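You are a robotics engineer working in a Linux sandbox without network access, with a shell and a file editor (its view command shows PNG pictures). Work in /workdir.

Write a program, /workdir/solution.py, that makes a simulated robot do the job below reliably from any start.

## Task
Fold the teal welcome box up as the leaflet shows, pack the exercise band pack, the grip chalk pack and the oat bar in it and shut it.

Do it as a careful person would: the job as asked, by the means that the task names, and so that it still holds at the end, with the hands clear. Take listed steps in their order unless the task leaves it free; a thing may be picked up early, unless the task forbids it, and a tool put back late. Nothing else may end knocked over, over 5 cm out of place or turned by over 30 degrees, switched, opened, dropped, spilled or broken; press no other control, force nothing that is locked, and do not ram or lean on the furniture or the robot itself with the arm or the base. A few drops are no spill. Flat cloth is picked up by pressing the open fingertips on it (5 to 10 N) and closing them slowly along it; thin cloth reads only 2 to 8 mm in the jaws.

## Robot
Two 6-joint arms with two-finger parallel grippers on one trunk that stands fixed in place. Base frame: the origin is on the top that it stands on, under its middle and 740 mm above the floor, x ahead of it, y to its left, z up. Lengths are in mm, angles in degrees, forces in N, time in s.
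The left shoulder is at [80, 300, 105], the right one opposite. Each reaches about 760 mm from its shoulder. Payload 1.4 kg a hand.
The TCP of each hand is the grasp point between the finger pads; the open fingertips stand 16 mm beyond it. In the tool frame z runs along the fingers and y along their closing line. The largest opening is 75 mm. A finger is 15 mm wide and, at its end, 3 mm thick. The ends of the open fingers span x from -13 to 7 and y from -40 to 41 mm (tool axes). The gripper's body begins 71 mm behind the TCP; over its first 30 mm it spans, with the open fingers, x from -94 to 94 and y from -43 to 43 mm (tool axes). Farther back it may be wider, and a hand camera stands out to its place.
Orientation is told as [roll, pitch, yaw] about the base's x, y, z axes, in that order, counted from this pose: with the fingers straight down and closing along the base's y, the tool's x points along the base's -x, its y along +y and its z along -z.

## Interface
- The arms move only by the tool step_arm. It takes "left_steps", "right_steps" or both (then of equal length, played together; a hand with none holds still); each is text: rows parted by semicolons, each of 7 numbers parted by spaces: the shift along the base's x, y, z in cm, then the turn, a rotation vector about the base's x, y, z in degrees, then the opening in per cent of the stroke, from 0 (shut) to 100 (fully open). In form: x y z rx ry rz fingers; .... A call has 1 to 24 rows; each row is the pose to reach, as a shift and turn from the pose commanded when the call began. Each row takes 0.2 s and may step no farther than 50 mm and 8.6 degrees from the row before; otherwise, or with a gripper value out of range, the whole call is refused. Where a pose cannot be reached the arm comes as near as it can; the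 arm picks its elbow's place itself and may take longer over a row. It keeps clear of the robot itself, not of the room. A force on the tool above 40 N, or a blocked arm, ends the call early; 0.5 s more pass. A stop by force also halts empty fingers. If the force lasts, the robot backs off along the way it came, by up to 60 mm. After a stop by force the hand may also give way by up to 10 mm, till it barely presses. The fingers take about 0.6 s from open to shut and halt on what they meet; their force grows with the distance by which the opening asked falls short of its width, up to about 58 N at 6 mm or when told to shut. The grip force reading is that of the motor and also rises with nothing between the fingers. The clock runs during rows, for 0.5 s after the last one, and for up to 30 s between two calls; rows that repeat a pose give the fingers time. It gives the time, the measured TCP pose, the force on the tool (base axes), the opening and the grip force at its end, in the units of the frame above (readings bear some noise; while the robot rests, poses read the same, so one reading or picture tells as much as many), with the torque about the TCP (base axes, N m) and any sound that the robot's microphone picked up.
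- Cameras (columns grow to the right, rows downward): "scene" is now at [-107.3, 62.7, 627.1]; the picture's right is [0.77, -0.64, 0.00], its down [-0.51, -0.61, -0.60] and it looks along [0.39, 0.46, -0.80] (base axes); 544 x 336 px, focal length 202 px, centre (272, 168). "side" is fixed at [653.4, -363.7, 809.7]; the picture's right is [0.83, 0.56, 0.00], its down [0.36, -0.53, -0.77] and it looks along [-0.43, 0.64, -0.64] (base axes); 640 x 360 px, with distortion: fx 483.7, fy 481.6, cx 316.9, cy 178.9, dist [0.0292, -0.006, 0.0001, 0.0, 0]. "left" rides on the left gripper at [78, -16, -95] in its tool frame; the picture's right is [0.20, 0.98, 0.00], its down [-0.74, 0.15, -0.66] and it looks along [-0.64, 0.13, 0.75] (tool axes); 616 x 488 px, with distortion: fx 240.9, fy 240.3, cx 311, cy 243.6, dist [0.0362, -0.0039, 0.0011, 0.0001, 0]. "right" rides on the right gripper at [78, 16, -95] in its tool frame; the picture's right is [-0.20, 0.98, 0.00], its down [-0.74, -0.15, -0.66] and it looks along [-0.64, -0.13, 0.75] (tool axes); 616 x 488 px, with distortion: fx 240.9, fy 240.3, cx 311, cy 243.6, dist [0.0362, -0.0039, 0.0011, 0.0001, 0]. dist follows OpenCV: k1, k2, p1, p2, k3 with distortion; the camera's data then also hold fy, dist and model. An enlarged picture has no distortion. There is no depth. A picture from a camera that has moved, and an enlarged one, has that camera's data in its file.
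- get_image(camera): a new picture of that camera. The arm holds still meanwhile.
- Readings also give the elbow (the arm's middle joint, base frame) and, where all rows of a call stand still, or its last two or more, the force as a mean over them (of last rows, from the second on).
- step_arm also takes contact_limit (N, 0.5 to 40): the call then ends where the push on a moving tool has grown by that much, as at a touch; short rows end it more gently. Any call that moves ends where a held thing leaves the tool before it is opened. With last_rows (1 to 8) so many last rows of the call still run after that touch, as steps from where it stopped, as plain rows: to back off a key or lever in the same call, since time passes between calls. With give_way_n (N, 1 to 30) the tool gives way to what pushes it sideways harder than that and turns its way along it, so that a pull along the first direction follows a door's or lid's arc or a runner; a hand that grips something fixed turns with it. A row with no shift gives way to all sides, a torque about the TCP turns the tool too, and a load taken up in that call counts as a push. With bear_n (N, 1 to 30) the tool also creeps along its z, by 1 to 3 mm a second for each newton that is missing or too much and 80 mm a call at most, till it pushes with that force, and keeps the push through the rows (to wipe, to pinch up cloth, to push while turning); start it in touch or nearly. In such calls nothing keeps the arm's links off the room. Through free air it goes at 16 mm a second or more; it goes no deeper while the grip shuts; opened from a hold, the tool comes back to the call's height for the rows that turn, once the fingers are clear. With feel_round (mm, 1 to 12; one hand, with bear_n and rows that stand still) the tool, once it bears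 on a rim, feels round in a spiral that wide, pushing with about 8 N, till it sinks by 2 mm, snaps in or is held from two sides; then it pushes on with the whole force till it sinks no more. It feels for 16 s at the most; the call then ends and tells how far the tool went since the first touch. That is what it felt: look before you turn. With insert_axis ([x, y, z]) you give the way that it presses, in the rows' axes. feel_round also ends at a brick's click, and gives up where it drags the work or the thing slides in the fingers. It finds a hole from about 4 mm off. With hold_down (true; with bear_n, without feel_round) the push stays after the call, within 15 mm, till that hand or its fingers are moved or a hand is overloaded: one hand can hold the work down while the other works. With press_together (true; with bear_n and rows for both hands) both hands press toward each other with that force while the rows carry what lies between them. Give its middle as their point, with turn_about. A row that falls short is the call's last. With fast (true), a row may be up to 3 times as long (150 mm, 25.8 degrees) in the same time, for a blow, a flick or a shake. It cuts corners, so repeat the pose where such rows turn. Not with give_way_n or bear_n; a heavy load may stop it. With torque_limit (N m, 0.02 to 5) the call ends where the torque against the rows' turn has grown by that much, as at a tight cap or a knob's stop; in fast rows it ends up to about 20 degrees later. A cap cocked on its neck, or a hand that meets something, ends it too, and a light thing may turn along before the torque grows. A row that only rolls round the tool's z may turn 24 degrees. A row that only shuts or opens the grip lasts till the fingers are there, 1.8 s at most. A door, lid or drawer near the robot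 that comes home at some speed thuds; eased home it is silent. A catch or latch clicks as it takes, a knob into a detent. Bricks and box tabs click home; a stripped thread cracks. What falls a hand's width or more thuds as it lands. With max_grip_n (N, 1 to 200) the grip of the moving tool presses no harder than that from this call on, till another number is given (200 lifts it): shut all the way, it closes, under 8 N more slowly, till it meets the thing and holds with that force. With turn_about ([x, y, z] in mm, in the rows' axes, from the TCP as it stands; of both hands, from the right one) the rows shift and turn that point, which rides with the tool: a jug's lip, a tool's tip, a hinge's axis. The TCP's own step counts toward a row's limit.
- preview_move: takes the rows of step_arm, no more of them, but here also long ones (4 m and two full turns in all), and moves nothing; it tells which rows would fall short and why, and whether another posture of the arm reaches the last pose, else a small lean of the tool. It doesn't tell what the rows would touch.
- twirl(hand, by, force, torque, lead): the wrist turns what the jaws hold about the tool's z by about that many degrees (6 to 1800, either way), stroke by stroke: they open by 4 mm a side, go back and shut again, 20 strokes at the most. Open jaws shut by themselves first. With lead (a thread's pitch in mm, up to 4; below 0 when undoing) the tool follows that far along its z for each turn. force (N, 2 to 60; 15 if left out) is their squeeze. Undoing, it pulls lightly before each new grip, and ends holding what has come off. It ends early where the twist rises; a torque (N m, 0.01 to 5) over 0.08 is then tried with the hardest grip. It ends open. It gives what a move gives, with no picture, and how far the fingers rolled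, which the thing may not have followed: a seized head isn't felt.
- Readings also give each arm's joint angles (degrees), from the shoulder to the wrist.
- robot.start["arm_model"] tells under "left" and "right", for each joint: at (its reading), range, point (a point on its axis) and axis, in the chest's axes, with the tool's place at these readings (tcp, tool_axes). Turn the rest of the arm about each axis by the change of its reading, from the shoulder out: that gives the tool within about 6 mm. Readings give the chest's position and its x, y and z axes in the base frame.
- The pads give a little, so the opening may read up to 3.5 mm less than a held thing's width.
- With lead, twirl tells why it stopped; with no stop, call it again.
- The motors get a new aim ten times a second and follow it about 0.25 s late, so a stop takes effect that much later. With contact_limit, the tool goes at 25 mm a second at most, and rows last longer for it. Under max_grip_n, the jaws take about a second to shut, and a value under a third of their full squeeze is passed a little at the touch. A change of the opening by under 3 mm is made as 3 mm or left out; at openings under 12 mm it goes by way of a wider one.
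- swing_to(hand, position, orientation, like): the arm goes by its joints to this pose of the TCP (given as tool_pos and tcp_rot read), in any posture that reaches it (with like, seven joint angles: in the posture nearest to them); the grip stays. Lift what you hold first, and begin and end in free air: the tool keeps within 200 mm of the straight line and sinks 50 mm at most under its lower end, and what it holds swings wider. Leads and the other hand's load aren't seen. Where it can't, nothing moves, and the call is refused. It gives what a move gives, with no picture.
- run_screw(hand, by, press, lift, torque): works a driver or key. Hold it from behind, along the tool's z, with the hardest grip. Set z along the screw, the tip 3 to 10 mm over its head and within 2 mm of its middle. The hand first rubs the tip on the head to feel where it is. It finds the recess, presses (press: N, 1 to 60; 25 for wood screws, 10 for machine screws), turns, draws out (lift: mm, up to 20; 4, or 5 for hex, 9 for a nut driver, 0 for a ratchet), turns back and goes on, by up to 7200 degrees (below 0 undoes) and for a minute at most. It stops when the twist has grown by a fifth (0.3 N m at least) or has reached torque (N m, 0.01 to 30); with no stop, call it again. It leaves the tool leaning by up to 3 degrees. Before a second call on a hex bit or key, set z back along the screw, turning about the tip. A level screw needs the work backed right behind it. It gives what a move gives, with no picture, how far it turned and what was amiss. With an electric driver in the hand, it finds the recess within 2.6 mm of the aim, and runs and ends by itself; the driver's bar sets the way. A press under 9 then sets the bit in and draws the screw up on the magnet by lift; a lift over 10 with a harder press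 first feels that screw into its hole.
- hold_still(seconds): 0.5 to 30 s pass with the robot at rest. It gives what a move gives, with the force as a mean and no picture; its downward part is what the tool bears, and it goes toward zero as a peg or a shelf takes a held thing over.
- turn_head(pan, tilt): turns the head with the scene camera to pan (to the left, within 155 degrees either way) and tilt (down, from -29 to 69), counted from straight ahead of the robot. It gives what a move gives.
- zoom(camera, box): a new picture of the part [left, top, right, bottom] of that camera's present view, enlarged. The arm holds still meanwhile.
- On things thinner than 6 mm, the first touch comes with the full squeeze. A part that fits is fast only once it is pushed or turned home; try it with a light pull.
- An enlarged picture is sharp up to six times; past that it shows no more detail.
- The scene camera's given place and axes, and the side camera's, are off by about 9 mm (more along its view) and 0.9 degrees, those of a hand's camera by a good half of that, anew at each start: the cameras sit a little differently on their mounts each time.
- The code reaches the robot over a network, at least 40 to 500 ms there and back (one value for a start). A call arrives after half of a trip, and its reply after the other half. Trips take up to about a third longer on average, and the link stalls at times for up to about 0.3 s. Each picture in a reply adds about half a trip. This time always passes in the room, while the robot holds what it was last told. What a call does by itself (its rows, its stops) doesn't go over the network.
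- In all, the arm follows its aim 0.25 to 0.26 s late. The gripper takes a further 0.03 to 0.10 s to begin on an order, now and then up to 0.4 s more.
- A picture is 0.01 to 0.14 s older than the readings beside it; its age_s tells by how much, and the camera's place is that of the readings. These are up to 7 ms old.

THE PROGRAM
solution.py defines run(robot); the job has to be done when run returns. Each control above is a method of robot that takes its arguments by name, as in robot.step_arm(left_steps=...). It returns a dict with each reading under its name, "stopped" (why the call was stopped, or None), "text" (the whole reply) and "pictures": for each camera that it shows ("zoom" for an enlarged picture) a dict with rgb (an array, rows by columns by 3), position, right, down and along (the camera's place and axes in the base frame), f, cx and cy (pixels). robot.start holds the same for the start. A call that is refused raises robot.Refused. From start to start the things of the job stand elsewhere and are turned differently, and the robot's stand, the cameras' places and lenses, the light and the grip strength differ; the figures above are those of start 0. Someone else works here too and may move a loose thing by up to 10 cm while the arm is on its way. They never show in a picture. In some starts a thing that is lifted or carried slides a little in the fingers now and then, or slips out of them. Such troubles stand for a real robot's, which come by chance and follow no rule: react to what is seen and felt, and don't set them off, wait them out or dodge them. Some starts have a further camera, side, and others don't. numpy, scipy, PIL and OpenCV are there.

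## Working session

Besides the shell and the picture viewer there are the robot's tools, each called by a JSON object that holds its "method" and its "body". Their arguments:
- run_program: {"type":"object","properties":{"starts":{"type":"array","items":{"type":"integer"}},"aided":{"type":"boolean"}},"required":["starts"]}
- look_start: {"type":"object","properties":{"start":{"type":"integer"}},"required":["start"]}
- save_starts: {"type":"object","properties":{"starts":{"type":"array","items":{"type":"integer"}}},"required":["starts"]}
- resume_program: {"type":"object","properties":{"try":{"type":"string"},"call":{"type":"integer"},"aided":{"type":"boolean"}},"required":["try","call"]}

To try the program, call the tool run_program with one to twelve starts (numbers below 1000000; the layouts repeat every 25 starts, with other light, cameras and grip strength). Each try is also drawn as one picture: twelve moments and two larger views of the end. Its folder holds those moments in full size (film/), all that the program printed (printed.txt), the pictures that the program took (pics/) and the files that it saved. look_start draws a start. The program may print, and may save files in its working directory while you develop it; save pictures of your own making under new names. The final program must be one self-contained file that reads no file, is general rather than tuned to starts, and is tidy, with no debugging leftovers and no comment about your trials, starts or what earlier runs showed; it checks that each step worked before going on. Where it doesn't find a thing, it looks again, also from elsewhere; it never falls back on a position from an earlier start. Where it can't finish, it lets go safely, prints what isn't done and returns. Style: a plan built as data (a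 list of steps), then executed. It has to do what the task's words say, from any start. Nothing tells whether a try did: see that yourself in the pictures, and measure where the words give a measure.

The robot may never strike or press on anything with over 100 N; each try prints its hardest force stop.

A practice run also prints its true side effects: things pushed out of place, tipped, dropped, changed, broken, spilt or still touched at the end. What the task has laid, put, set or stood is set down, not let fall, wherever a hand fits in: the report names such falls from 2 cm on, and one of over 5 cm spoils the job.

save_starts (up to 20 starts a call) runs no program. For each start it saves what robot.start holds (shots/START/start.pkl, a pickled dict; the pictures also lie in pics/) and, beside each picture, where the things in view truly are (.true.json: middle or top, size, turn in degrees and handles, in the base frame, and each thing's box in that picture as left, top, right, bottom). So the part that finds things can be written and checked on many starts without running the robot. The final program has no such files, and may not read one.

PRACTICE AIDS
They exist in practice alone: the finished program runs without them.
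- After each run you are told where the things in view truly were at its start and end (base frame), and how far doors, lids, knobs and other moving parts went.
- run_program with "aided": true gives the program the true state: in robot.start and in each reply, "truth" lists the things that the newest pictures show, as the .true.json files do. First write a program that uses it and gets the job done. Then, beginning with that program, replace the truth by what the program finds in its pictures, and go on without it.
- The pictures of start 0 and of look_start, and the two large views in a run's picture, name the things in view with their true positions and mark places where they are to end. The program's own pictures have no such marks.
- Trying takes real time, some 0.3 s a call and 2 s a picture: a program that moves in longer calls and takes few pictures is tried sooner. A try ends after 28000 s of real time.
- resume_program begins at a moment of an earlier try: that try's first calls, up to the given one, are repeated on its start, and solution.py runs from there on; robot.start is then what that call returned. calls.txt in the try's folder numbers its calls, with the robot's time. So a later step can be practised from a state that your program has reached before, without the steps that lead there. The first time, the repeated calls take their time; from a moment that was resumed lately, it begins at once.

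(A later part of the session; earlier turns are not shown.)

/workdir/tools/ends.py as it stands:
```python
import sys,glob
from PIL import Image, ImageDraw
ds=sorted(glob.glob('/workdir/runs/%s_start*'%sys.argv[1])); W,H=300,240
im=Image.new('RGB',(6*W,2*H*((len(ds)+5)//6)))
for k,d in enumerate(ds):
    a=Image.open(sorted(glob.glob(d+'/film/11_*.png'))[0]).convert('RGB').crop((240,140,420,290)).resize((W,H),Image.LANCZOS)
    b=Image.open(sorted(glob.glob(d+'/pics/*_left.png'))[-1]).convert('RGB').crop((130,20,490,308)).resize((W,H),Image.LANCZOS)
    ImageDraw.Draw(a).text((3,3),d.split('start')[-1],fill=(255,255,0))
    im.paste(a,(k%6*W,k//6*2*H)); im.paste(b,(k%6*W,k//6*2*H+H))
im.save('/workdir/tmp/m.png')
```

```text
truly, at the start (base frame, mm): teal welcome box middle [215.0, 245.0, 2.0], turned 84.0 degrees; exercise band pack middle [57.0, 518.0, 17.0], turned 107.0 degrees; teal welcome box inside top [211.0, 245.0, 3.0], turned 84.0 degrees; grip chalk pack middle [145.0, 538.0, 17.0], turned 103.0 degrees; oat bar middle [227.0, 557.0, 16.0], turned 100.0 degrees; teal welcome box right front ear middle [307.0, 344.0, 2.0], turned to -0.0 degrees (shut 90.0, open 0.0); teal welcome box front wall middle [297.0, 236.0, 2.0], turned to 0.0 degrees (shut 90.0, open 0.0); teal welcome box right outer wall middle [227.0, 361.0, 2.0], turned to -0.0 degrees (shut 90.0, open 0.0); teal welcome box right wall top middle [230.0, 394.0, 2.0], turned to 0.0 degrees (shut 90.0, open 0.0); teal welcome box left front ear middle [285.0, 128.0, 2.0], turned to -0.0 degrees (shut 90.0, open 0.0); teal welcome box right inner wall middle [233.0, 425.0, 2.0], turned to 0.0 degrees (shut 90.0, open 0.0); teal welcome box left outer wall middle [203.0, 128.0, 2.0],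 turned to -0.0 degrees (shut 90.0, open 0.0); teal welcome box right back ear middle [145.0, 361.0, 2.0], turned to 0.0 degrees (shut 90.0, open 0.0); teal welcome box back wall middle [132.0, 253.0, 2.0], turned to -0.0 degrees (shut 90.0, open 0.0); teal welcome box left wall top middle [200.0, 95.0, 2.0], turned to 0.0 degrees (shut 90.0, open 0.0); teal welcome box left inner wall middle [197.0, 64.0, 2.0], turned to 0.0 degrees (shut 90.0, open 0.0)
truly, at the end (base frame, mm): teal welcome box middle [246.0, -5.0, 2.0], turned -90.0 degrees; exercise band pack middle [246.0, -3.0, 12.0], turned -89.0 degrees; teal welcome box inside top [250.0, -5.0, 3.0], turned -90.0 degrees; grip chalk pack middle [249.0, -5.0, 29.0], turned -87.0 degrees; oat bar middle [247.0, -4.0, 45.0], turned -89.0 degrees; welcome box board middle [150.0, 539.0, 4.0], turned 103.0 degrees; teal welcome box right wall top middle [246.0, -90.0, 60.0], turned to 89.1 degrees (shut 90.0, open 0.0); teal welcome box right outer wall middle [246.0, -93.0, 31.0], turned to 89.5 degrees (shut 90.0, open 0.0); teal welcome box right front ear middle [215.0, -90.0, 29.0], turned to 89.8 degrees (shut 90.0, open 0.0); teal welcome box right back ear middle [276.0, -90.0, 29.0], turned to 89.9 degrees (shut 90.0, open 0.0); teal welcome box right inner wall middle [246.0, -86.0, 31.0], turned to 90.2 degrees (shut 90.0, open 0.0); teal welcome box left wall top middle [246.0, 80.0, 60.0], turned to 87.3 degrees (shut 90.0, open 0.0); teal welcome box left outer wall middle [246.0, 84.0, 31.0], turned to 89.5 degrees (shut 90.0, open 0.0); teal welcome box right lid wing middle [247.0, -78.0, 36.0], turned to 100.7 degrees (shut 90.0, open 0.0); teal welcome box left front ear middle [215.0, 80.0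, 29.0], turned to 89.5 degrees (shut 90.0, open 0.0); teal welcome box left back ear middle [276.0, 80.0, 29.0], turned to 89.5 degrees (shut 90.0, open 0.0)
truly, parts that move: teal welcome box right front ear turns from 90 (shut) to 0 (open) degrees: -0 at the start, -7.8 to 156.3 on the way, 89.8 at the end; teal welcome box front wall turns from 90 (shut) to 0 (open) degrees: 0 at the start, 0 to 140 on the way, 89.2 at the end; teal welcome box right outer wall turns from 90 (shut) to 0 (open) degrees: -0 at the start, -0 to 90.5 on the way, 89.5 at the end; teal welcome box right wall top turns from 90 (shut) to 0 (open) degrees: 0 at the start, 0 to 98.9 on the way, 89.1 at the end; teal welcome box left front ear turns from 90 (shut) to 0 (open) degrees: -0 at the start, -7.8 to 156.7 on the way, 89.5 at the end; teal welcome box right inner wall turns from 90 (shut) to 0 (open) degrees: 0 at the start, 0 to 107 on the way, 90.2 at the end; teal welcome box left outer wall turns from 90 (shut) to 0 (open) degrees: -0 at the start, -0.6 to 90.6 on the way, 89.5 at the end; teal welcome box right back ear turns from 90 (shut) to 0 (open) degrees: 0 at the start, 0 to 160.2 on the way, 89.9 at the end
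Could not pack the oat bar: the oat bar does not get to the box.
The box is folded, packed and shut.

start 142: the program ran to its end; ended at 1281 s after 557 calls; force stops 1, the hardest at 40 N; side effects: none; picture: runs/088_start142/film.png
truly, at the start (base frame, mm): teal welcome box middle [196.0, 83.0, 2.0], turned 116.0 degrees; exercise band pack middle [29.0, 498.0, 17.0], turned 79.0 degrees; teal welcome box inside top [192.0, 82.0, 3.0], turned 116.0 degrees; grip chalk pack middle [116.0, 475.0, 17.0], turned 76.0 degrees; oat bar middle [198.0, 454.0, 16.0], turned 72.0 degrees; teal welcome box right front ear middle [221.0, 217.0, 2.0], turned to -0.0 degrees (shut 90.0, open 0.0); teal welcome box front wall middle [270.0, 120.0, 2.0], turned to 0.0 degrees (shut 90.0, open 0.0); teal welcome box left inner wall middle [277.0, -79.0, 2.0], turned to 0.0 degrees (shut 90.0, open 0.0); teal welcome box right outer wall middle [144.0, 189.0, 2.0], turned to -0.0 degrees (shut 90.0, open 0.0); teal welcome box right wall top middle [129.0, 218.0, 2.0], turned to 0.0 degrees (shut 90.0, open 0.0); teal welcome box left wall top middle [262.0, -51.0, 2.0], turned to 0.0 degrees (shut 90.0, open 0.0); teal welcome box left front ear middle [317.0, 22.0, 2.0], turned to -0.0 degrees (shut 90.0, open 0.0); teal welcome box right inner wall middle [115.0, 246.0, 2.0], turned to 0.0 degrees (shut 90.0, open 0.0); teal welcome box left outer wall middle [248.0, -22.0, 2.0], turned to -0.0 degrees (shut 90.0, open 0.0); welcome box board middle [121.0, 474.0, 4.0], turned 76.0 degrees; teal welcome box left back ear middle [171.0, -50.0, 2.0], turned to 0.0 degrees (shut 90.0, open 0.0)
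truly, at the end (base frame, mm): teal welcome box middle [247.0, -1.0, 2.0], turned -90.0 degrees; exercise band pack middle [245.0, 4.0, 12.0], turned -90.0 degrees; teal welcome box inside top [251.0, -1.0, 3.0], turned -90.0 degrees; grip chalk pack middle [248.0, 8.0, 29.0], turned -90.0 degrees; oat bar middle [250.0, 3.0, 45.0], turned -90.0 degrees; welcome box board middle [121.0, 474.0, 4.0], turned 76.0 degrees; teal welcome box right wall top middle [247.0, -86.0, 59.0], turned to 93.5 degrees (shut 90.0, open 0.0); teal welcome box left wall top middle [248.0, 84.0, 60.0], turned to 87.2 degrees (shut 90.0, open 0.0); teal welcome box right outer wall middle [247.0, -89.0, 31.0], turned to 89.5 degrees (shut 90.0, open 0.0); teal welcome box left outer wall middle [248.0, 88.0, 31.0], turned to 89.5 degrees (shut 90.0, open 0.0); teal welcome box right front ear middle [216.0, -86.0, 29.0], turned to 89.6 degrees (shut 90.0, open 0.0); teal welcome box left front ear middle [217.0, 85.0, 29.0], turned to 89.5 degrees (shut 90.0, open 0.0); teal welcome box right inner wall middle [247.0, -82.0, 31.0], turned to 85.7 degrees (shut 90.0, open 0.0); teal welcome box right back ear middle [277.0, -86.0, 29.0], turned to 89.5 degrees (shut 90.0, open 0.0); teal welcome box left inner wall middle [248.0, 81.0, 31.0], turned to 92.1 degrees (shut 90.0, open 0.0); teal welcome box left back ear middle [278.0, 84.0, 29.0], turned to 89.5 degrees (shut 90.0, open 0.0)
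truly, parts that move: teal welcome box right front ear turns from 90 (shut) to 0 (open) degrees: -0 at the start, -8.4 to 163.6 on the way, 89.6 at the end; teal welcome box front wall turns from 90 (shut) to 0 (open) degrees: 0 at the start, 0 to 140.5 on the way, 89.3 at the end; teal welcome box left inner wall turns from 90 (shut) to 0 (open) degrees: 0 at the start, 0 to 108.1 on the way, 92.1 at the end; teal welcome box right outer wall turns from 90 (shut) to 0 (open) degrees: -0 at the start, -0 to 90.5 on the way, 89.5 at the end; teal welcome box right wall top turns from 90 (shut) to 0 (open) degrees: 0 at the start, 0 to 98.1 on the way, 93.5 at the end; teal welcome box left wall top turns from 90 (shut) to 0 (open) degrees: 0 at the start, -0.1 to 88.8 on the way, 87.2 at the end; teal welcome box left front ear turns from 90 (shut) to 0 (open) degrees: -0 at the start, -8.4 to 157.6 on the way, 89.5 at the end; teal welcome box right inner wall turns from 90 (shut) to 0 (open) degrees: 0 at the start, 0 to 107.8 on the way, 85.7 at the end
The box is folded, packed and shut.

start 143: the program ran to its end; ended at 1345 s after 588 calls; force stops 0; side effects: none; picture: runs/088_start143/film.png
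truly, at the start (base frame, mm): teal welcome box middle [224.0, 242.0, 2.0], turned 76.0 degrees; exercise band pack middle [44.0, 579.0, 17.0], turned 88.0 degrees; teal welcome box inside top [220.0, 243.0, 3.0], turned 76.0 degrees; grip chalk pack middle [133.0, 569.0, 17.0], turned 84.0 degrees; oat bar middle [218.0, 560.0, 16.0], turned 81.0 degrees; teal welcome box right front ear middle [330.0, 328.0, 2.0], turned to -0.0 degrees (shut 90.0, open 0.0); teal welcome box front wall middle [305.0, 222.0, 2.0], turned to 0.0 degrees (shut 90.0, open 0.0); teal welcome box right outer wall middle [253.0, 356.0, 2.0], turned to -0.0 degrees (shut 90.0, open 0.0); teal welcome box right wall top middle [261.0, 388.0, 2.0], turned to 0.0 degrees (shut 90.0, open 0.0); teal welcome box right inner wall middle [268.0, 419.0, 2.0], turned to 0.0 degrees (shut 90.0, open 0.0); teal welcome box left front ear middle [277.0, 117.0, 2.0], turned to -0.0 degrees (shut 90.0, open 0.0); teal welcome box right back ear middle [171.0, 368.0, 2.0], turned to 0.0 degrees (shut 90.0, open 0.0); teal welcome box back wall middle [144.0, 263.0, 2.0], turned to -0.0 degrees (shut 90.0, open 0.0); teal welcome box left outer wall middle [196.0, 128.0, 2.0], turned to -0.0 degrees (shut 90.0, open 0.0); teal welcome box left wall top middle [188.0, 97.0, 2.0], turned to 0.0 degrees (shut 90.0, open 0.0); teal welcome box left back ear middle [119.0, 157.0, 2.0], turned to 0.0 degrees (shut 90.0, open 0.0)
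truly, at the end (base frame, mm): teal welcome box middle [252.0, -4.0, 2.0], turned -89.0 degrees; exercise band pack middle [252.0, 1.0, 12.0], turned -90.0 degrees; teal welcome box inside top [256.0, -4.0, 3.0], turned -89.0 degrees; grip chalk pack middle [251.0, 7.0, 29.0], turned -89.0 degrees; oat bar middle [252.0, 2.0, 45.0], turned -90.0 degrees; teal welcome box right wall top middle [253.0, -89.0, 60.0], turned to 89.1 degrees (shut 90.0, open 0.0); teal welcome box right outer wall middle [253.0, -92.0, 31.0], turned to 89.5 degrees (shut 90.0, open 0.0); teal welcome box left wall top middle [251.0, 81.0, 60.0], turned to 87.3 degrees (shut 90.0, open 0.0); teal welcome box left outer wall middle [251.0, 85.0, 31.0], turned to 89.5 degrees (shut 90.0, open 0.0); teal welcome box right front ear middle [222.0, -89.0, 29.0], turned to 89.8 degrees (shut 90.0, open 0.0); teal welcome box right inner wall middle [252.0, -85.0, 31.0], turned to 90.2 degrees (shut 90.0, open 0.0); teal welcome box right back ear middle [282.0, -89.0, 29.0], turned to 89.9 degrees (shut 90.0, open 0.0); teal welcome box left front ear middle [220.0, 81.0, 29.0], turned to 89.5 degrees (shut 90.0, open 0.0); teal welcome box left back ear middle [281.0, 81.0, 29.0], turned to 89.5 degrees (shut 90.0, open 0.0); teal welcome box left inner wall middle [251.0, 77.0, 31.0], turned to 92.0 degrees (shut 90.0, open 0.0); teal welcome box right lid wing middle [253.0, -78.0, 36.0], turned to 97.6 degrees (shut 90.0, open 0.0)
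truly, parts that move: teal welcome box right front ear turns from 90 (shut) to 0 (open) degrees: -0 at the start, -8.4 to 159.1 on the way, 89.8 at the end; teal welcome box front wall turns from 90 (shut) to 0 (open) degrees: 0 at the start, 0 to 140.5 on the way, 89.3 at the end; teal welcome box right outer wall turns from 90 (shut) to 0 (open) degrees: -0 at the start, -0 to 90.5 on the way, 89.5 at the end; teal welcome box right wall top turns from 90 (shut) to 0 (open) degrees: 0 at the start, 0 to 98.2 on the way, 89.1 at the end; teal welcome box right inner wall turns from 90 (shut) to 0 (open) degrees: 0 at the start, 0 to 108.4 on the way, 90.2 at the end; teal welcome box left front ear turns from 90 (shut) to 0 (open) degrees: -0 at the start, -8.4 to 157.3 on the way, 89.5 at the end; teal welcome box right back ear turns from 90 (shut) to 0 (open) degrees: 0 at the start, 0 to 159.9 on the way, 89.9 at the end; teal welcome box back wall turns from 90 (shut) to 0 (open) degrees: -0 at the start, -0 to 132.8 on the way, 91.1 at the end
The box is folded, packed and shut.

start 144: the program ran to its end; ended at 1235 s after 541 calls; force stops 0; side effects: none; picture: runs/088_start144/film.png
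truly, at the start (base frame, mm): teal welcome box middle [210.0, 212.0, 2.0], turned 116.0 degrees; exercise band pack middle [10.0, 587.0, 17.0], turned 85.0 degrees; teal welcome box inside top [206.0, 210.0, 3.0], turned 116.0 degrees; grip chalk pack middle [99.0, 573.0, 17.0], turned 81.0 degrees; oat bar middle [183.0, 560.0, 16.0], turned 78.0 degrees; teal welcome box front wall middle [284.0, 247.0, 2.0], turned to 0.0 degrees (shut 90.0, open 0.0); teal welcome box left front ear middle [330.0, 149.0, 2.0], turned to -0.0 degrees (shut 90.0, open 0.0); teal welcome box right front ear middle [236.0, 345.0, 2.0], turned to -0.0 degrees (shut 90.0, open 0.0); teal welcome box left outer wall middle [261.0, 106.0, 2.0], turned to -0.0 degrees (shut 90.0, open 0.0); teal welcome box right outer wall middle [159.0, 317.0, 2.0], turned to -0.0 degrees (shut 90.0, open 0.0); teal welcome box left wall top middle [275.0, 76.0, 2.0], turned to 0.0 degrees (shut 90.0, open 0.0); teal welcome box right wall top middle [145.0, 347.0, 2.0], turned to 0.0 degrees (shut 90.0, open 0.0); teal welcome box left inner wall middle [288.0, 48.0, 2.0], turned to 0.0 degrees (shut 90.0, open 0.0); teal welcome box right inner wall middle [131.0, 375.0, 2.0], turned to 0.0 degrees (shut 90.0, open 0.0); teal welcome box back wall middle [135.0, 176.0, 2.0], turned to -0.0 degrees (shut 90.0, open 0.0); teal welcome box left back ear middle [183.0, 78.0, 2.0], turned to 0.0 degrees (shut 90.0, open 0.0)
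truly, at the end (base frame, mm): teal welcome box middle [250.0, -4.0, 2.0], turned -90.0 degrees; exercise band pack middle [252.0, -6.0, 12.0], turned -90.0 degrees; teal welcome box inside top [254.0, -4.0, 3.0], turned -90.0 degrees; grip chalk pack middle [253.0, -3.0, 29.0], turned -91.0 degrees; oat bar middle [251.0, 1.0, 45.0], turned -90.0 degrees; teal welcome box right wall top middle [250.0, -89.0, 60.0], turned to 89.5 degrees (shut 90.0, open 0.0); teal welcome box right outer wall middle [250.0, -93.0, 31.0], turned to 89.5 degrees (shut 90.0, open 0.0); teal welcome box right front ear middle [219.0, -89.0, 29.0], turned to 89.9 degrees (shut 90.0, open 0.0); teal welcome box left wall top middle [250.0, 81.0, 60.0], turned to 87.8 degrees (shut 90.0, open 0.0); teal welcome box left outer wall middle [250.0, 84.0, 31.0], turned to 89.5 degrees (shut 90.0, open 0.0); teal welcome box right inner wall middle [250.0, -85.0, 31.0], turned to 89.8 degrees (shut 90.0, open 0.0); teal welcome box left front ear middle [220.0, 81.0, 29.0], turned to 89.5 degrees (shut 90.0, open 0.0); teal welcome box right back ear middle [280.0, -89.0, 29.0], turned to 90.0 degrees (shut 90.0, open 0.0); teal welcome box left inner wall middle [250.0, 77.0, 31.0], turned to 91.5 degrees (shut 90.0, open 0.0); teal welcome box left back ear middle [280.0, 81.0, 29.0], turned to 89.5 degrees (shut 90.0, open 0.0); teal welcome box right lid wing middle [250.0, -76.0, 37.0], turned to 103.2 degrees (shut 90.0, open 0.0)
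truly, parts that move: teal welcome box front wall turns from 90 (shut) to 0 (open) degrees: 0 at the start, 0 to 140.5 on the way, 89.2 at the end; teal welcome box left front ear turns from 90 (shut) to 0 (open) degrees: -0 at the start, -8.3 to 155.7 on the way, 89.5 at the end; teal welcome box right front ear turns from 90 (shut) to 0 (open) degrees: -0 at the start, -8.3 to 158.8 on the way, 89.9 at the end; teal welcome box left outer wall turns from 90 (shut) to 0 (open) degrees: -0 at the start, -0.5 to 90.6 on the way, 89.5 at the end; teal welcome box right outer wall turns from 90 (shut) to 0 (open) degrees: -0 at the start, -0 to 90.5 on the way, 89.5 at the end; teal welcome box left wall top turns from 90 (shut) to 0 (open) degrees: 0 at the start, -0.1 to 92.9 on the way, 87.8 at the end; teal welcome box right wall top turns from 90 (shut) to 0 (open) degrees: 0 at the start, 0 to 98.6 on the way, 89.5 at the end; teal welcome box left inner wall turns from 90 (shut) to 0 (open) degrees: 0 at the start, 0 to 111.8 on the way, 91.5 at the end
The box is folded, packed and shut.

start 145: the program ran to its end; ended at 1321 s after 594 calls; force stops 0; side effects: none; picture: runs/088_start145/film.png
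truly, at the start (base frame, mm): teal welcome box middle [200.0, 211.0, 2.0], turned 78.0 degrees; exercise band pack middle [36.0, 607.0, 17.0], turned 81.0 degrees; teal welcome box inside top [196.0, 211.0, 3.0], turned 78.0 degrees; grip chalk pack middle [123.0, 588.0, 17.0], turned 78.0 degrees; oat bar middle [206.0, 569.0, 16.0], turned 74.0 degrees; teal welcome box right front ear middle [303.0, 299.0, 2.0], turned to -0.0 degrees (shut 90.0, open 0.0); teal welcome box front wall middle [281.0, 193.0, 2.0], turned to 0.0 degrees (shut 90.0, open 0.0); teal welcome box right outer wall middle [225.0, 325.0, 2.0], turned to -0.0 degrees (shut 90.0, open 0.0); teal welcome box right wall top middle [232.0, 357.0, 2.0], turned to 0.0 degrees (shut 90.0, open 0.0); teal welcome box right inner wall middle [239.0, 388.0, 2.0], turned to 0.0 degrees (shut 90.0, open 0.0); teal welcome box left front ear middle [257.0, 87.0, 2.0], turned to -0.0 degrees (shut 90.0, open 0.0); teal welcome box right back ear middle [144.0, 334.0, 2.0], turned to 0.0 degrees (shut 90.0, open 0.0); teal welcome box back wall middle [119.0, 228.0, 2.0], turned to -0.0 degrees (shut 90.0, open 0.0); teal welcome box left outer wall middle [175.0, 96.0, 2.0], turned to -0.0 degrees (shut 90.0, open 0.0); teal welcome box left wall top middle [169.0, 64.0, 2.0], turned to 0.0 degrees (shut 90.0, open 0.0); teal welcome box right lid wing middle [60.0, 342.0, 2.0], turned to 0.0 degrees (shut 90.0, open 0.0)
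truly, at the end (base frame, mm): teal welcome box middle [249.0, -6.0, 2.0], turned -89.0 degrees; exercise band pack middle [249.0, 9.0, 12.0], turned -90.0 degrees; teal welcome box inside top [253.0, -6.0, 3.0], turned -89.0 degrees; grip chalk pack middle [251.0, 6.0, 29.0], turned -90.0 degrees; oat bar middle [249.0, 1.0, 45.0], turned -89.0 degrees; teal welcome box right wall top middle [250.0, -91.0, 60.0], turned to 89.2 degrees (shut 90.0, open 0.0); teal welcome box right outer wall middle [250.0, -94.0, 31.0], turned to 89.5 degrees (shut 90.0, open 0.0); teal welcome box right front ear middle [220.0, -91.0, 29.0], turned to 89.5 degrees (shut 90.0, open 0.0); teal welcome box left wall top middle [248.0, 79.0, 60.0], turned to 87.5 degrees (shut 90.0, open 0.0); teal welcome box left outer wall middle [248.0, 83.0, 31.0], turned to 89.5 degrees (shut 90.0, open 0.0); teal welcome box right inner wall middle [250.0, -87.0, 31.0], turned to 90.1 degrees (shut 90.0, open 0.0); teal welcome box right back ear middle [280.0, -91.0, 29.0], turned to 89.5 degrees (shut 90.0, open 0.0); teal welcome box left front ear middle [218.0, 79.0, 29.0], turned to 89.5 degrees (shut 90.0, open 0.0); teal welcome box left back ear middle [278.0, 80.0, 29.0], turned to 89.5 degrees (shut 90.0, open 0.0); teal welcome box left inner wall middle [248.0, 76.0, 31.0], turned to 91.8 degrees (shut 90.0, open 0.0); teal welcome box right lid wing middle [251.0, -79.0, 36.0], turned to 99.9 degrees (shut 90.0, open 0.0)
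truly, parts that move: teal welcome box right front ear turns from 90 (shut) to 0 (open) degrees: -0 at the start, -8.3 to 157.6 on the way, 89.5 at the end; teal welcome box front wall turns from 90 (shut) to 0 (open) degrees: 0 at the start, 0 to 140.3 on the way, 89.4 at the end; teal welcome box right outer wall turns from 90 (shut) to 0 (open) degrees: -0 at the start, -0 to 90.5 on the way, 89.5 at the end; teal welcome box right wall top turns from 90 (shut) to 0 (open) degrees: 0 at the start, 0 to 98.8 on the way, 89.2 at the end; teal welcome box right inner wall turns from 90 (shut) to 0 (open) degrees: 0 at the start, 0 to 108.5 on the way, 90.1 at the end; teal welcome box left front ear turns from 90 (shut) to 0 (open) degrees: -0 at the start, -8.3 to 157 on the way, 89.5 at the end; teal welcome box right back ear turns from 90 (shut) to 0 (open) degrees: 0 at the start, -0.3 to 157.5 on the way, 89.5 at the end; teal welcome box back wall turns from 90 (shut) to 0 (open) degrees: -0 at the start, -0 to 134.4 on the way, 91 at the end
The box is folded, packed and shut.

start 146: the program ran to its end; ended at 1264 s after 577 calls; force stops 0; side effects: none; picture: runs/088_start146/film.png
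truly, at the start (base frame, mm): teal welcome box middle [233.0, 217.0, 2.0], turned 74.0 degrees; exercise band pack middle [37.0, 510.0, 17.0], turned 103.0 degrees; teal welcome box inside top [229.0, 218.0, 3.0], turned 74.0 degrees; grip chalk pack middle [126.0, 525.0, 17.0], turned 99.0 degrees; oat bar middle [210.0, 538.0, 16.0], turned 96.0 degrees; teal welcome box right front ear middle [341.0, 299.0, 2.0], turned to -0.0 degrees (shut 90.0, open 0.0); teal welcome box front wall middle [313.0, 195.0, 2.0], turned to 0.0 degrees (shut 90.0, open 0.0); teal welcome box right outer wall middle [265.0, 330.0, 2.0], turned to -0.0 degrees (shut 90.0, open 0.0); teal welcome box right wall top middle [274.0, 361.0, 2.0], turned to 0.0 degrees (shut 90.0, open 0.0); teal welcome box right inner wall middle [283.0, 392.0, 2.0], turned to 0.0 degrees (shut 90.0, open 0.0); teal welcome box right back ear middle [184.0, 344.0, 2.0], turned to 0.0 degrees (shut 90.0, open 0.0); teal welcome box left front ear middle [282.0, 90.0, 2.0], turned to -0.0 degrees (shut 90.0, open 0.0); teal welcome box back wall middle [153.0, 240.0, 2.0], turned to -0.0 degrees (shut 90.0, open 0.0); teal welcome box left outer wall middle [201.0, 104.0, 2.0], turned to -0.0 degrees (shut 90.0, open 0.0); teal welcome box left wall top middle [192.0, 73.0, 2.0], turned to 0.0 degrees (shut 90.0, open 0.0); teal welcome box right lid wing middle [101.0, 357.0, 2.0], turned to 0.0 degrees (shut 90.0, open 0.0)
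truly, at the end (base frame, mm): teal welcome box middle [247.0, -2.0, 2.0], turned -91.0 degrees; exercise band pack middle [248.0, 5.0, 12.0], turned -91.0 degrees; teal welcome box inside top [251.0, -2.0, 3.0], turned -91.0 degrees; grip chalk pack middle [248.0, 0.0, 29.0], turned -90.0 degrees; oat bar middle [251.0, 4.0, 45.0], turned -91.0 degrees; welcome box board middle [131.0, 525.0, 4.0], turned 99.0 degrees; teal welcome box right wall top middle [246.0, -88.0, 60.0], turned to 89.0 degrees (shut 90.0, open 0.0); teal welcome box right outer wall middle [246.0, -91.0, 31.0], turned to 89.5 degrees (shut 90.0, open 0.0); teal welcome box right front ear middle [216.0, -87.0, 29.0], turned to 89.6 degrees (shut 90.0, open 0.0); teal welcome box left wall top middle [248.0, 83.0, 60.0], turned to 88.6 degrees (shut 90.0, open 0.0); teal welcome box right back ear middle [276.0, -88.0, 29.0], turned to 89.7 degrees (shut 90.0, open 0.0); teal welcome box left outer wall middle [248.0, 86.0, 31.0], turned to 89.5 degrees (shut 90.0, open 0.0); teal welcome box right inner wall middle [247.0, -84.0, 31.0], turned to 90.3 degrees (shut 90.0, open 0.0); teal welcome box left front ear middle [217.0, 83.0, 29.0], turned to 89.5 degrees (shut 90.0, open 0.0); teal welcome box left back ear middle [278.0, 82.0, 29.0], turned to 89.5 degrees (shut 90.0, open 0.0); teal welcome box left inner wall middle [248.0, 79.0, 31.0], turned to 90.7 degrees (shut 90.0, open 0.0)
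truly, parts that move: teal welcome box right front ear turns from 90 (shut) to 0 (open) degrees: -0 at the start, -8.6 to 157.8 on the way, 89.6 at the end; teal welcome box front wall turns from 90 (shut) to 0 (open) degrees: 0 at the start, 0 to 140.6 on the way, 89.4 at the end; teal welcome box right outer wall turns from 90 (shut) to 0 (open) degrees: -0 at the start, -0 to 90.5 on the way, 89.5 at the end; teal welcome box right wall top turns from 90 (shut) to 0 (open) degrees: 0 at the start, 0 to 98.6 on the way, 89 at the end; teal welcome box right inner wall turns from 90 (shut) to 0 (open) degrees: 0 at the start, 0 to 107.5 on the way, 90.3 at the end; teal welcome box right back ear turns from 90 (shut) to 0 (open) degrees: 0 at the start, 0 to 161.9 on the way, 89.7 at the end; teal welcome box left front ear turns from 90 (shut) to 0 (open) degrees: -0 at the start, -8.6 to 154.3 on the way, 89.5 at the end; teal welcome box back wall turns from 90 (shut) to 0 (open) degrees: -0 at the start, -0.1 to 133.6 on the way, 91 at the end
The box is folded, packed and shut.

start 147: the program ran to its end; ended at 1416 s after 555 calls; force stops 0; side effects: none; picture: runs/088_start147/film.png
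truly, at the start (base frame, mm): teal welcome box middle [249.0, 231.0, 2.0], turned 77.0 degrees; exercise band pack middle [18.0, 621.0, 17.0], turned 74.0 degrees; teal welcome box inside top [245.0, 232.0, 3.0], turned 77.0 degrees; grip chalk pack middle [103.0, 591.0, 17.0], turned 71.0 degrees; oat bar middle [183.0, 563.0, 16.0], turned 67.0 degrees; teal welcome box right front ear middle [353.0, 319.0, 2.0], turned to -0.0 degrees (shut 90.0, open 0.0); teal welcome box front wall middle [329.0, 213.0, 2.0], turned to -0.0 degrees (shut 90.0, open 0.0); teal welcome box right outer wall middle [275.0, 346.0, 2.0], turned to -0.0 degrees (shut 90.0, open 0.0); teal welcome box right wall top middle [282.0, 377.0, 2.0], turned to 0.0 degrees (shut 90.0, open 0.0); teal welcome box right inner wall middle [290.0, 408.0, 2.0], turned to 0.0 degrees (shut 90.0, open 0.0); teal welcome box left front ear middle [304.0, 107.0, 2.0], turned to -0.0 degrees (shut 90.0, open 0.0); teal welcome box right back ear middle [194.0, 355.0, 2.0], turned to 0.0 degrees (shut 90.0, open 0.0); teal welcome box back wall middle [168.0, 250.0, 2.0], turned to -0.0 degrees (shut 90.0, open 0.0); teal welcome box left outer wall middle [222.0, 117.0, 2.0], turned to -0.0 degrees (shut 90.0, open 0.0); teal welcome box left wall top middle [215.0, 85.0, 2.0], turned to 0.0 degrees (shut 90.0, open 0.0); teal welcome box left back ear middle [145.0, 144.0, 2.0], turned to 0.0 degrees (shut 90.0, open 0.0)
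truly, at the end (base frame, mm): teal welcome box middle [247.0, -1.0, 2.0], turned -91.0 degrees; exercise band pack middle [251.0, -1.0, 12.0], turned -91.0 degrees; teal welcome box inside top [251.0, -1.0, 3.0], turned -91.0 degrees; grip chalk pack middle [251.0, -1.0, 29.0], turned -91.0 degrees; oat bar middle [250.0, -3.0, 45.0], turned -91.0 degrees; teal welcome box right wall top middle [247.0, -86.0, 60.0], turned to 88.9 degrees (shut 90.0, open 0.0); teal welcome box left wall top middle [248.0, 84.0, 60.0], turned to 87.2 degrees (shut 90.0, open 0.0); teal welcome box right outer wall middle [246.0, -90.0, 31.0], turned to 89.5 degrees (shut 90.0, open 0.0); teal welcome box left outer wall middle [248.0, 87.0, 31.0], turned to 89.5 degrees (shut 90.0, open 0.0); teal welcome box left front ear middle [218.0, 84.0, 29.0], turned to 89.5 degrees (shut 90.0, open 0.0); teal welcome box right front ear middle [216.0, -86.0, 29.0], turned to 89.5 degrees (shut 90.0, open 0.0); teal welcome box right inner wall middle [247.0, -83.0, 31.0], turned to 90.4 degrees (shut 90.0, open 0.0); teal welcome box left inner wall middle [248.0, 80.0, 31.0], turned to 92.1 degrees (shut 90.0, open 0.0); teal welcome box right back ear middle [276.0, -87.0, 29.0], turned to 89.5 degrees (shut 90.0, open 0.0); teal welcome box left back ear middle [278.0, 84.0, 29.0], turned to 89.5 degrees (shut 90.0, open 0.0); teal welcome box right lid wing middle [247.0, -75.0, 36.0], turned to 98.6 degrees (shut 90.0, open 0.0)
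truly, parts that move: teal welcome box right front ear turns from 90 (shut) to 0 (open) degrees: -0 at the start, -8.7 to 158.1 on the way, 89.5 at the end; teal welcome box front wall turns from 90 (shut) to 0 (open) degrees: -0 at the start, -0 to 140.6 on the way, 89.2 at the end; teal welcome box right outer wall turns from 90 (shut) to 0 (open) degrees: -0 at the start, -0 to 90.5 on the way, 89.5 at the end; teal welcome box right wall top turns from 90 (shut) to 0 (open) degrees: 0 at the start, 0 to 98.4 on the way, 88.9 at the end; teal welcome box right inner wall turns from 90 (shut) to 0 (open) degrees: 0 at the start, 0 to 106.7 on the way, 90.4 at the end; teal welcome box left front ear turns from 90 (shut) to 0 (open) degrees: -0 at the start, -8.7 to 154.3 on the way, 89.5 at the end; teal welcome box right back ear turns from 90 (shut) to 0 (open) degrees: 0 at the start, 0 to 159.5 on the way, 89.5 at the end; teal welcome box back wall turns from 90 (shut) to 0 (open) degrees: -0 at the start, -0 to 133 on the way, 91.2 at the end
The box is folded, packed and shut.
```

```bash
cd /workdir && cmp solution.py old/final_087.py && echo same && python3 tools/ends.py 088 && ls runs | tail -20 && wc solution.py
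```

```text
same
086_start132
086_start133
086_start134
086_start135
087_start124
087_start134
087_start135
087_start160
088_start136
088_start137
088_start138
088_start139
088_start140
088_start141
088_start142
088_start143
088_start144
088_start145
088_start146
088_start147
  2107  13629 100996 solution.py
```

View /workdir/tmp/m.png

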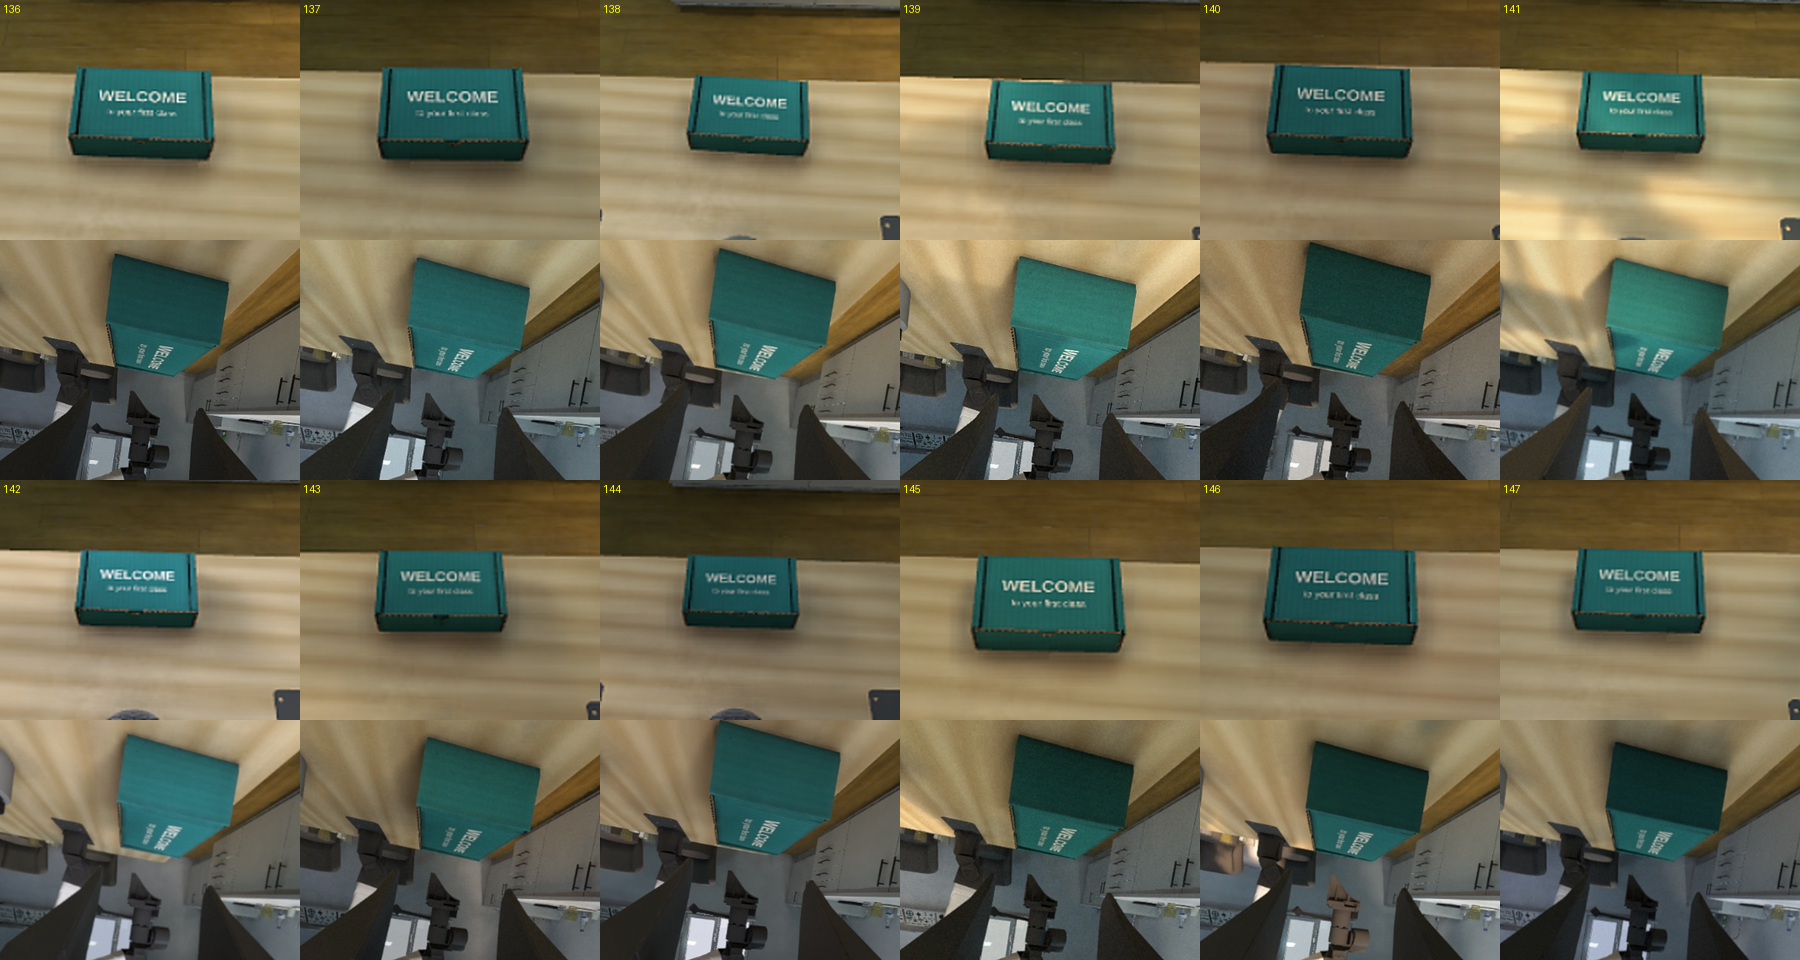

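```bash
cd /workdir && cat tools/ends.py; ls runs/088_start142; cat runs/088_start142/printed.txt; grep -n -i "force" runs/088_start142/calls.txt | head; head -5 runs/088_start142/calls.txt | cut -c1-300
```

```text
import sys,glob
from PIL import Image, ImageDraw
ds=sorted(glob.glob('/workdir/runs/%s_start*'%sys.argv[1])); W,H=300,240
im=Image.new('RGB',(6*W,2*H*((len(ds)+5)//6)))
for k,d in enumerate(ds):
    a=Image.open(sorted(glob.glob(d+'/film/11_*.png'))[0]).convert('RGB').crop((240,140,420,290)).resize((W,H),Image.LANCZOS)
    b=Image.open(sorted(glob.glob(d+'/pics/*_left.png'))[-1]).convert('RGB').crop((130,20,490,308)).resize((W,H),Image.LANCZOS)
    ImageDraw.Draw(a).text((3,3),d.split('start')[-1],fill=(255,255,0))
    im.paste(a,(k%6*W,k//6*2*H)); im.paste(b,(k%6*W,k//6*2*H+H))
im.save('/workdir/tmp/m.png')
calls.txt
film
film.png
pics
printed.txt
solution.py
The box is folded, packed and shut.
1 3.4 s step_arm
2 4.9 s turn_head
3 5.0 s get_image
4 5.4 s zoom
5 8.5 s step_arm
```

```bash
cd /workdir && python3 tools/ends.py 087 && cp tmp/m.png tmp/m087.png; wc -l runs/088_start142/calls.txt; awk '{ $1=""; $2=""; $3=""; print }' runs/088_start142/calls.txt | sort | uniq -c | sort -rn | head; ls runs/088_start142/film; ls runs/088_start142/pics | wc -l
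```

```text
557 runs/088_start142/calls.txt
    426    step_arm
     66    zoom
     46    get_image
     10    hold_still
      8    turn_head
      1    swing_to
00_0s.png
01_49s.png
02_89s.png
03_141s.png
04_190s.png
05_284s.png
06_418s.png
07_619s.png
08_732s.png
09_909s.png
10_1072s.png
11_1281s.png
232
```

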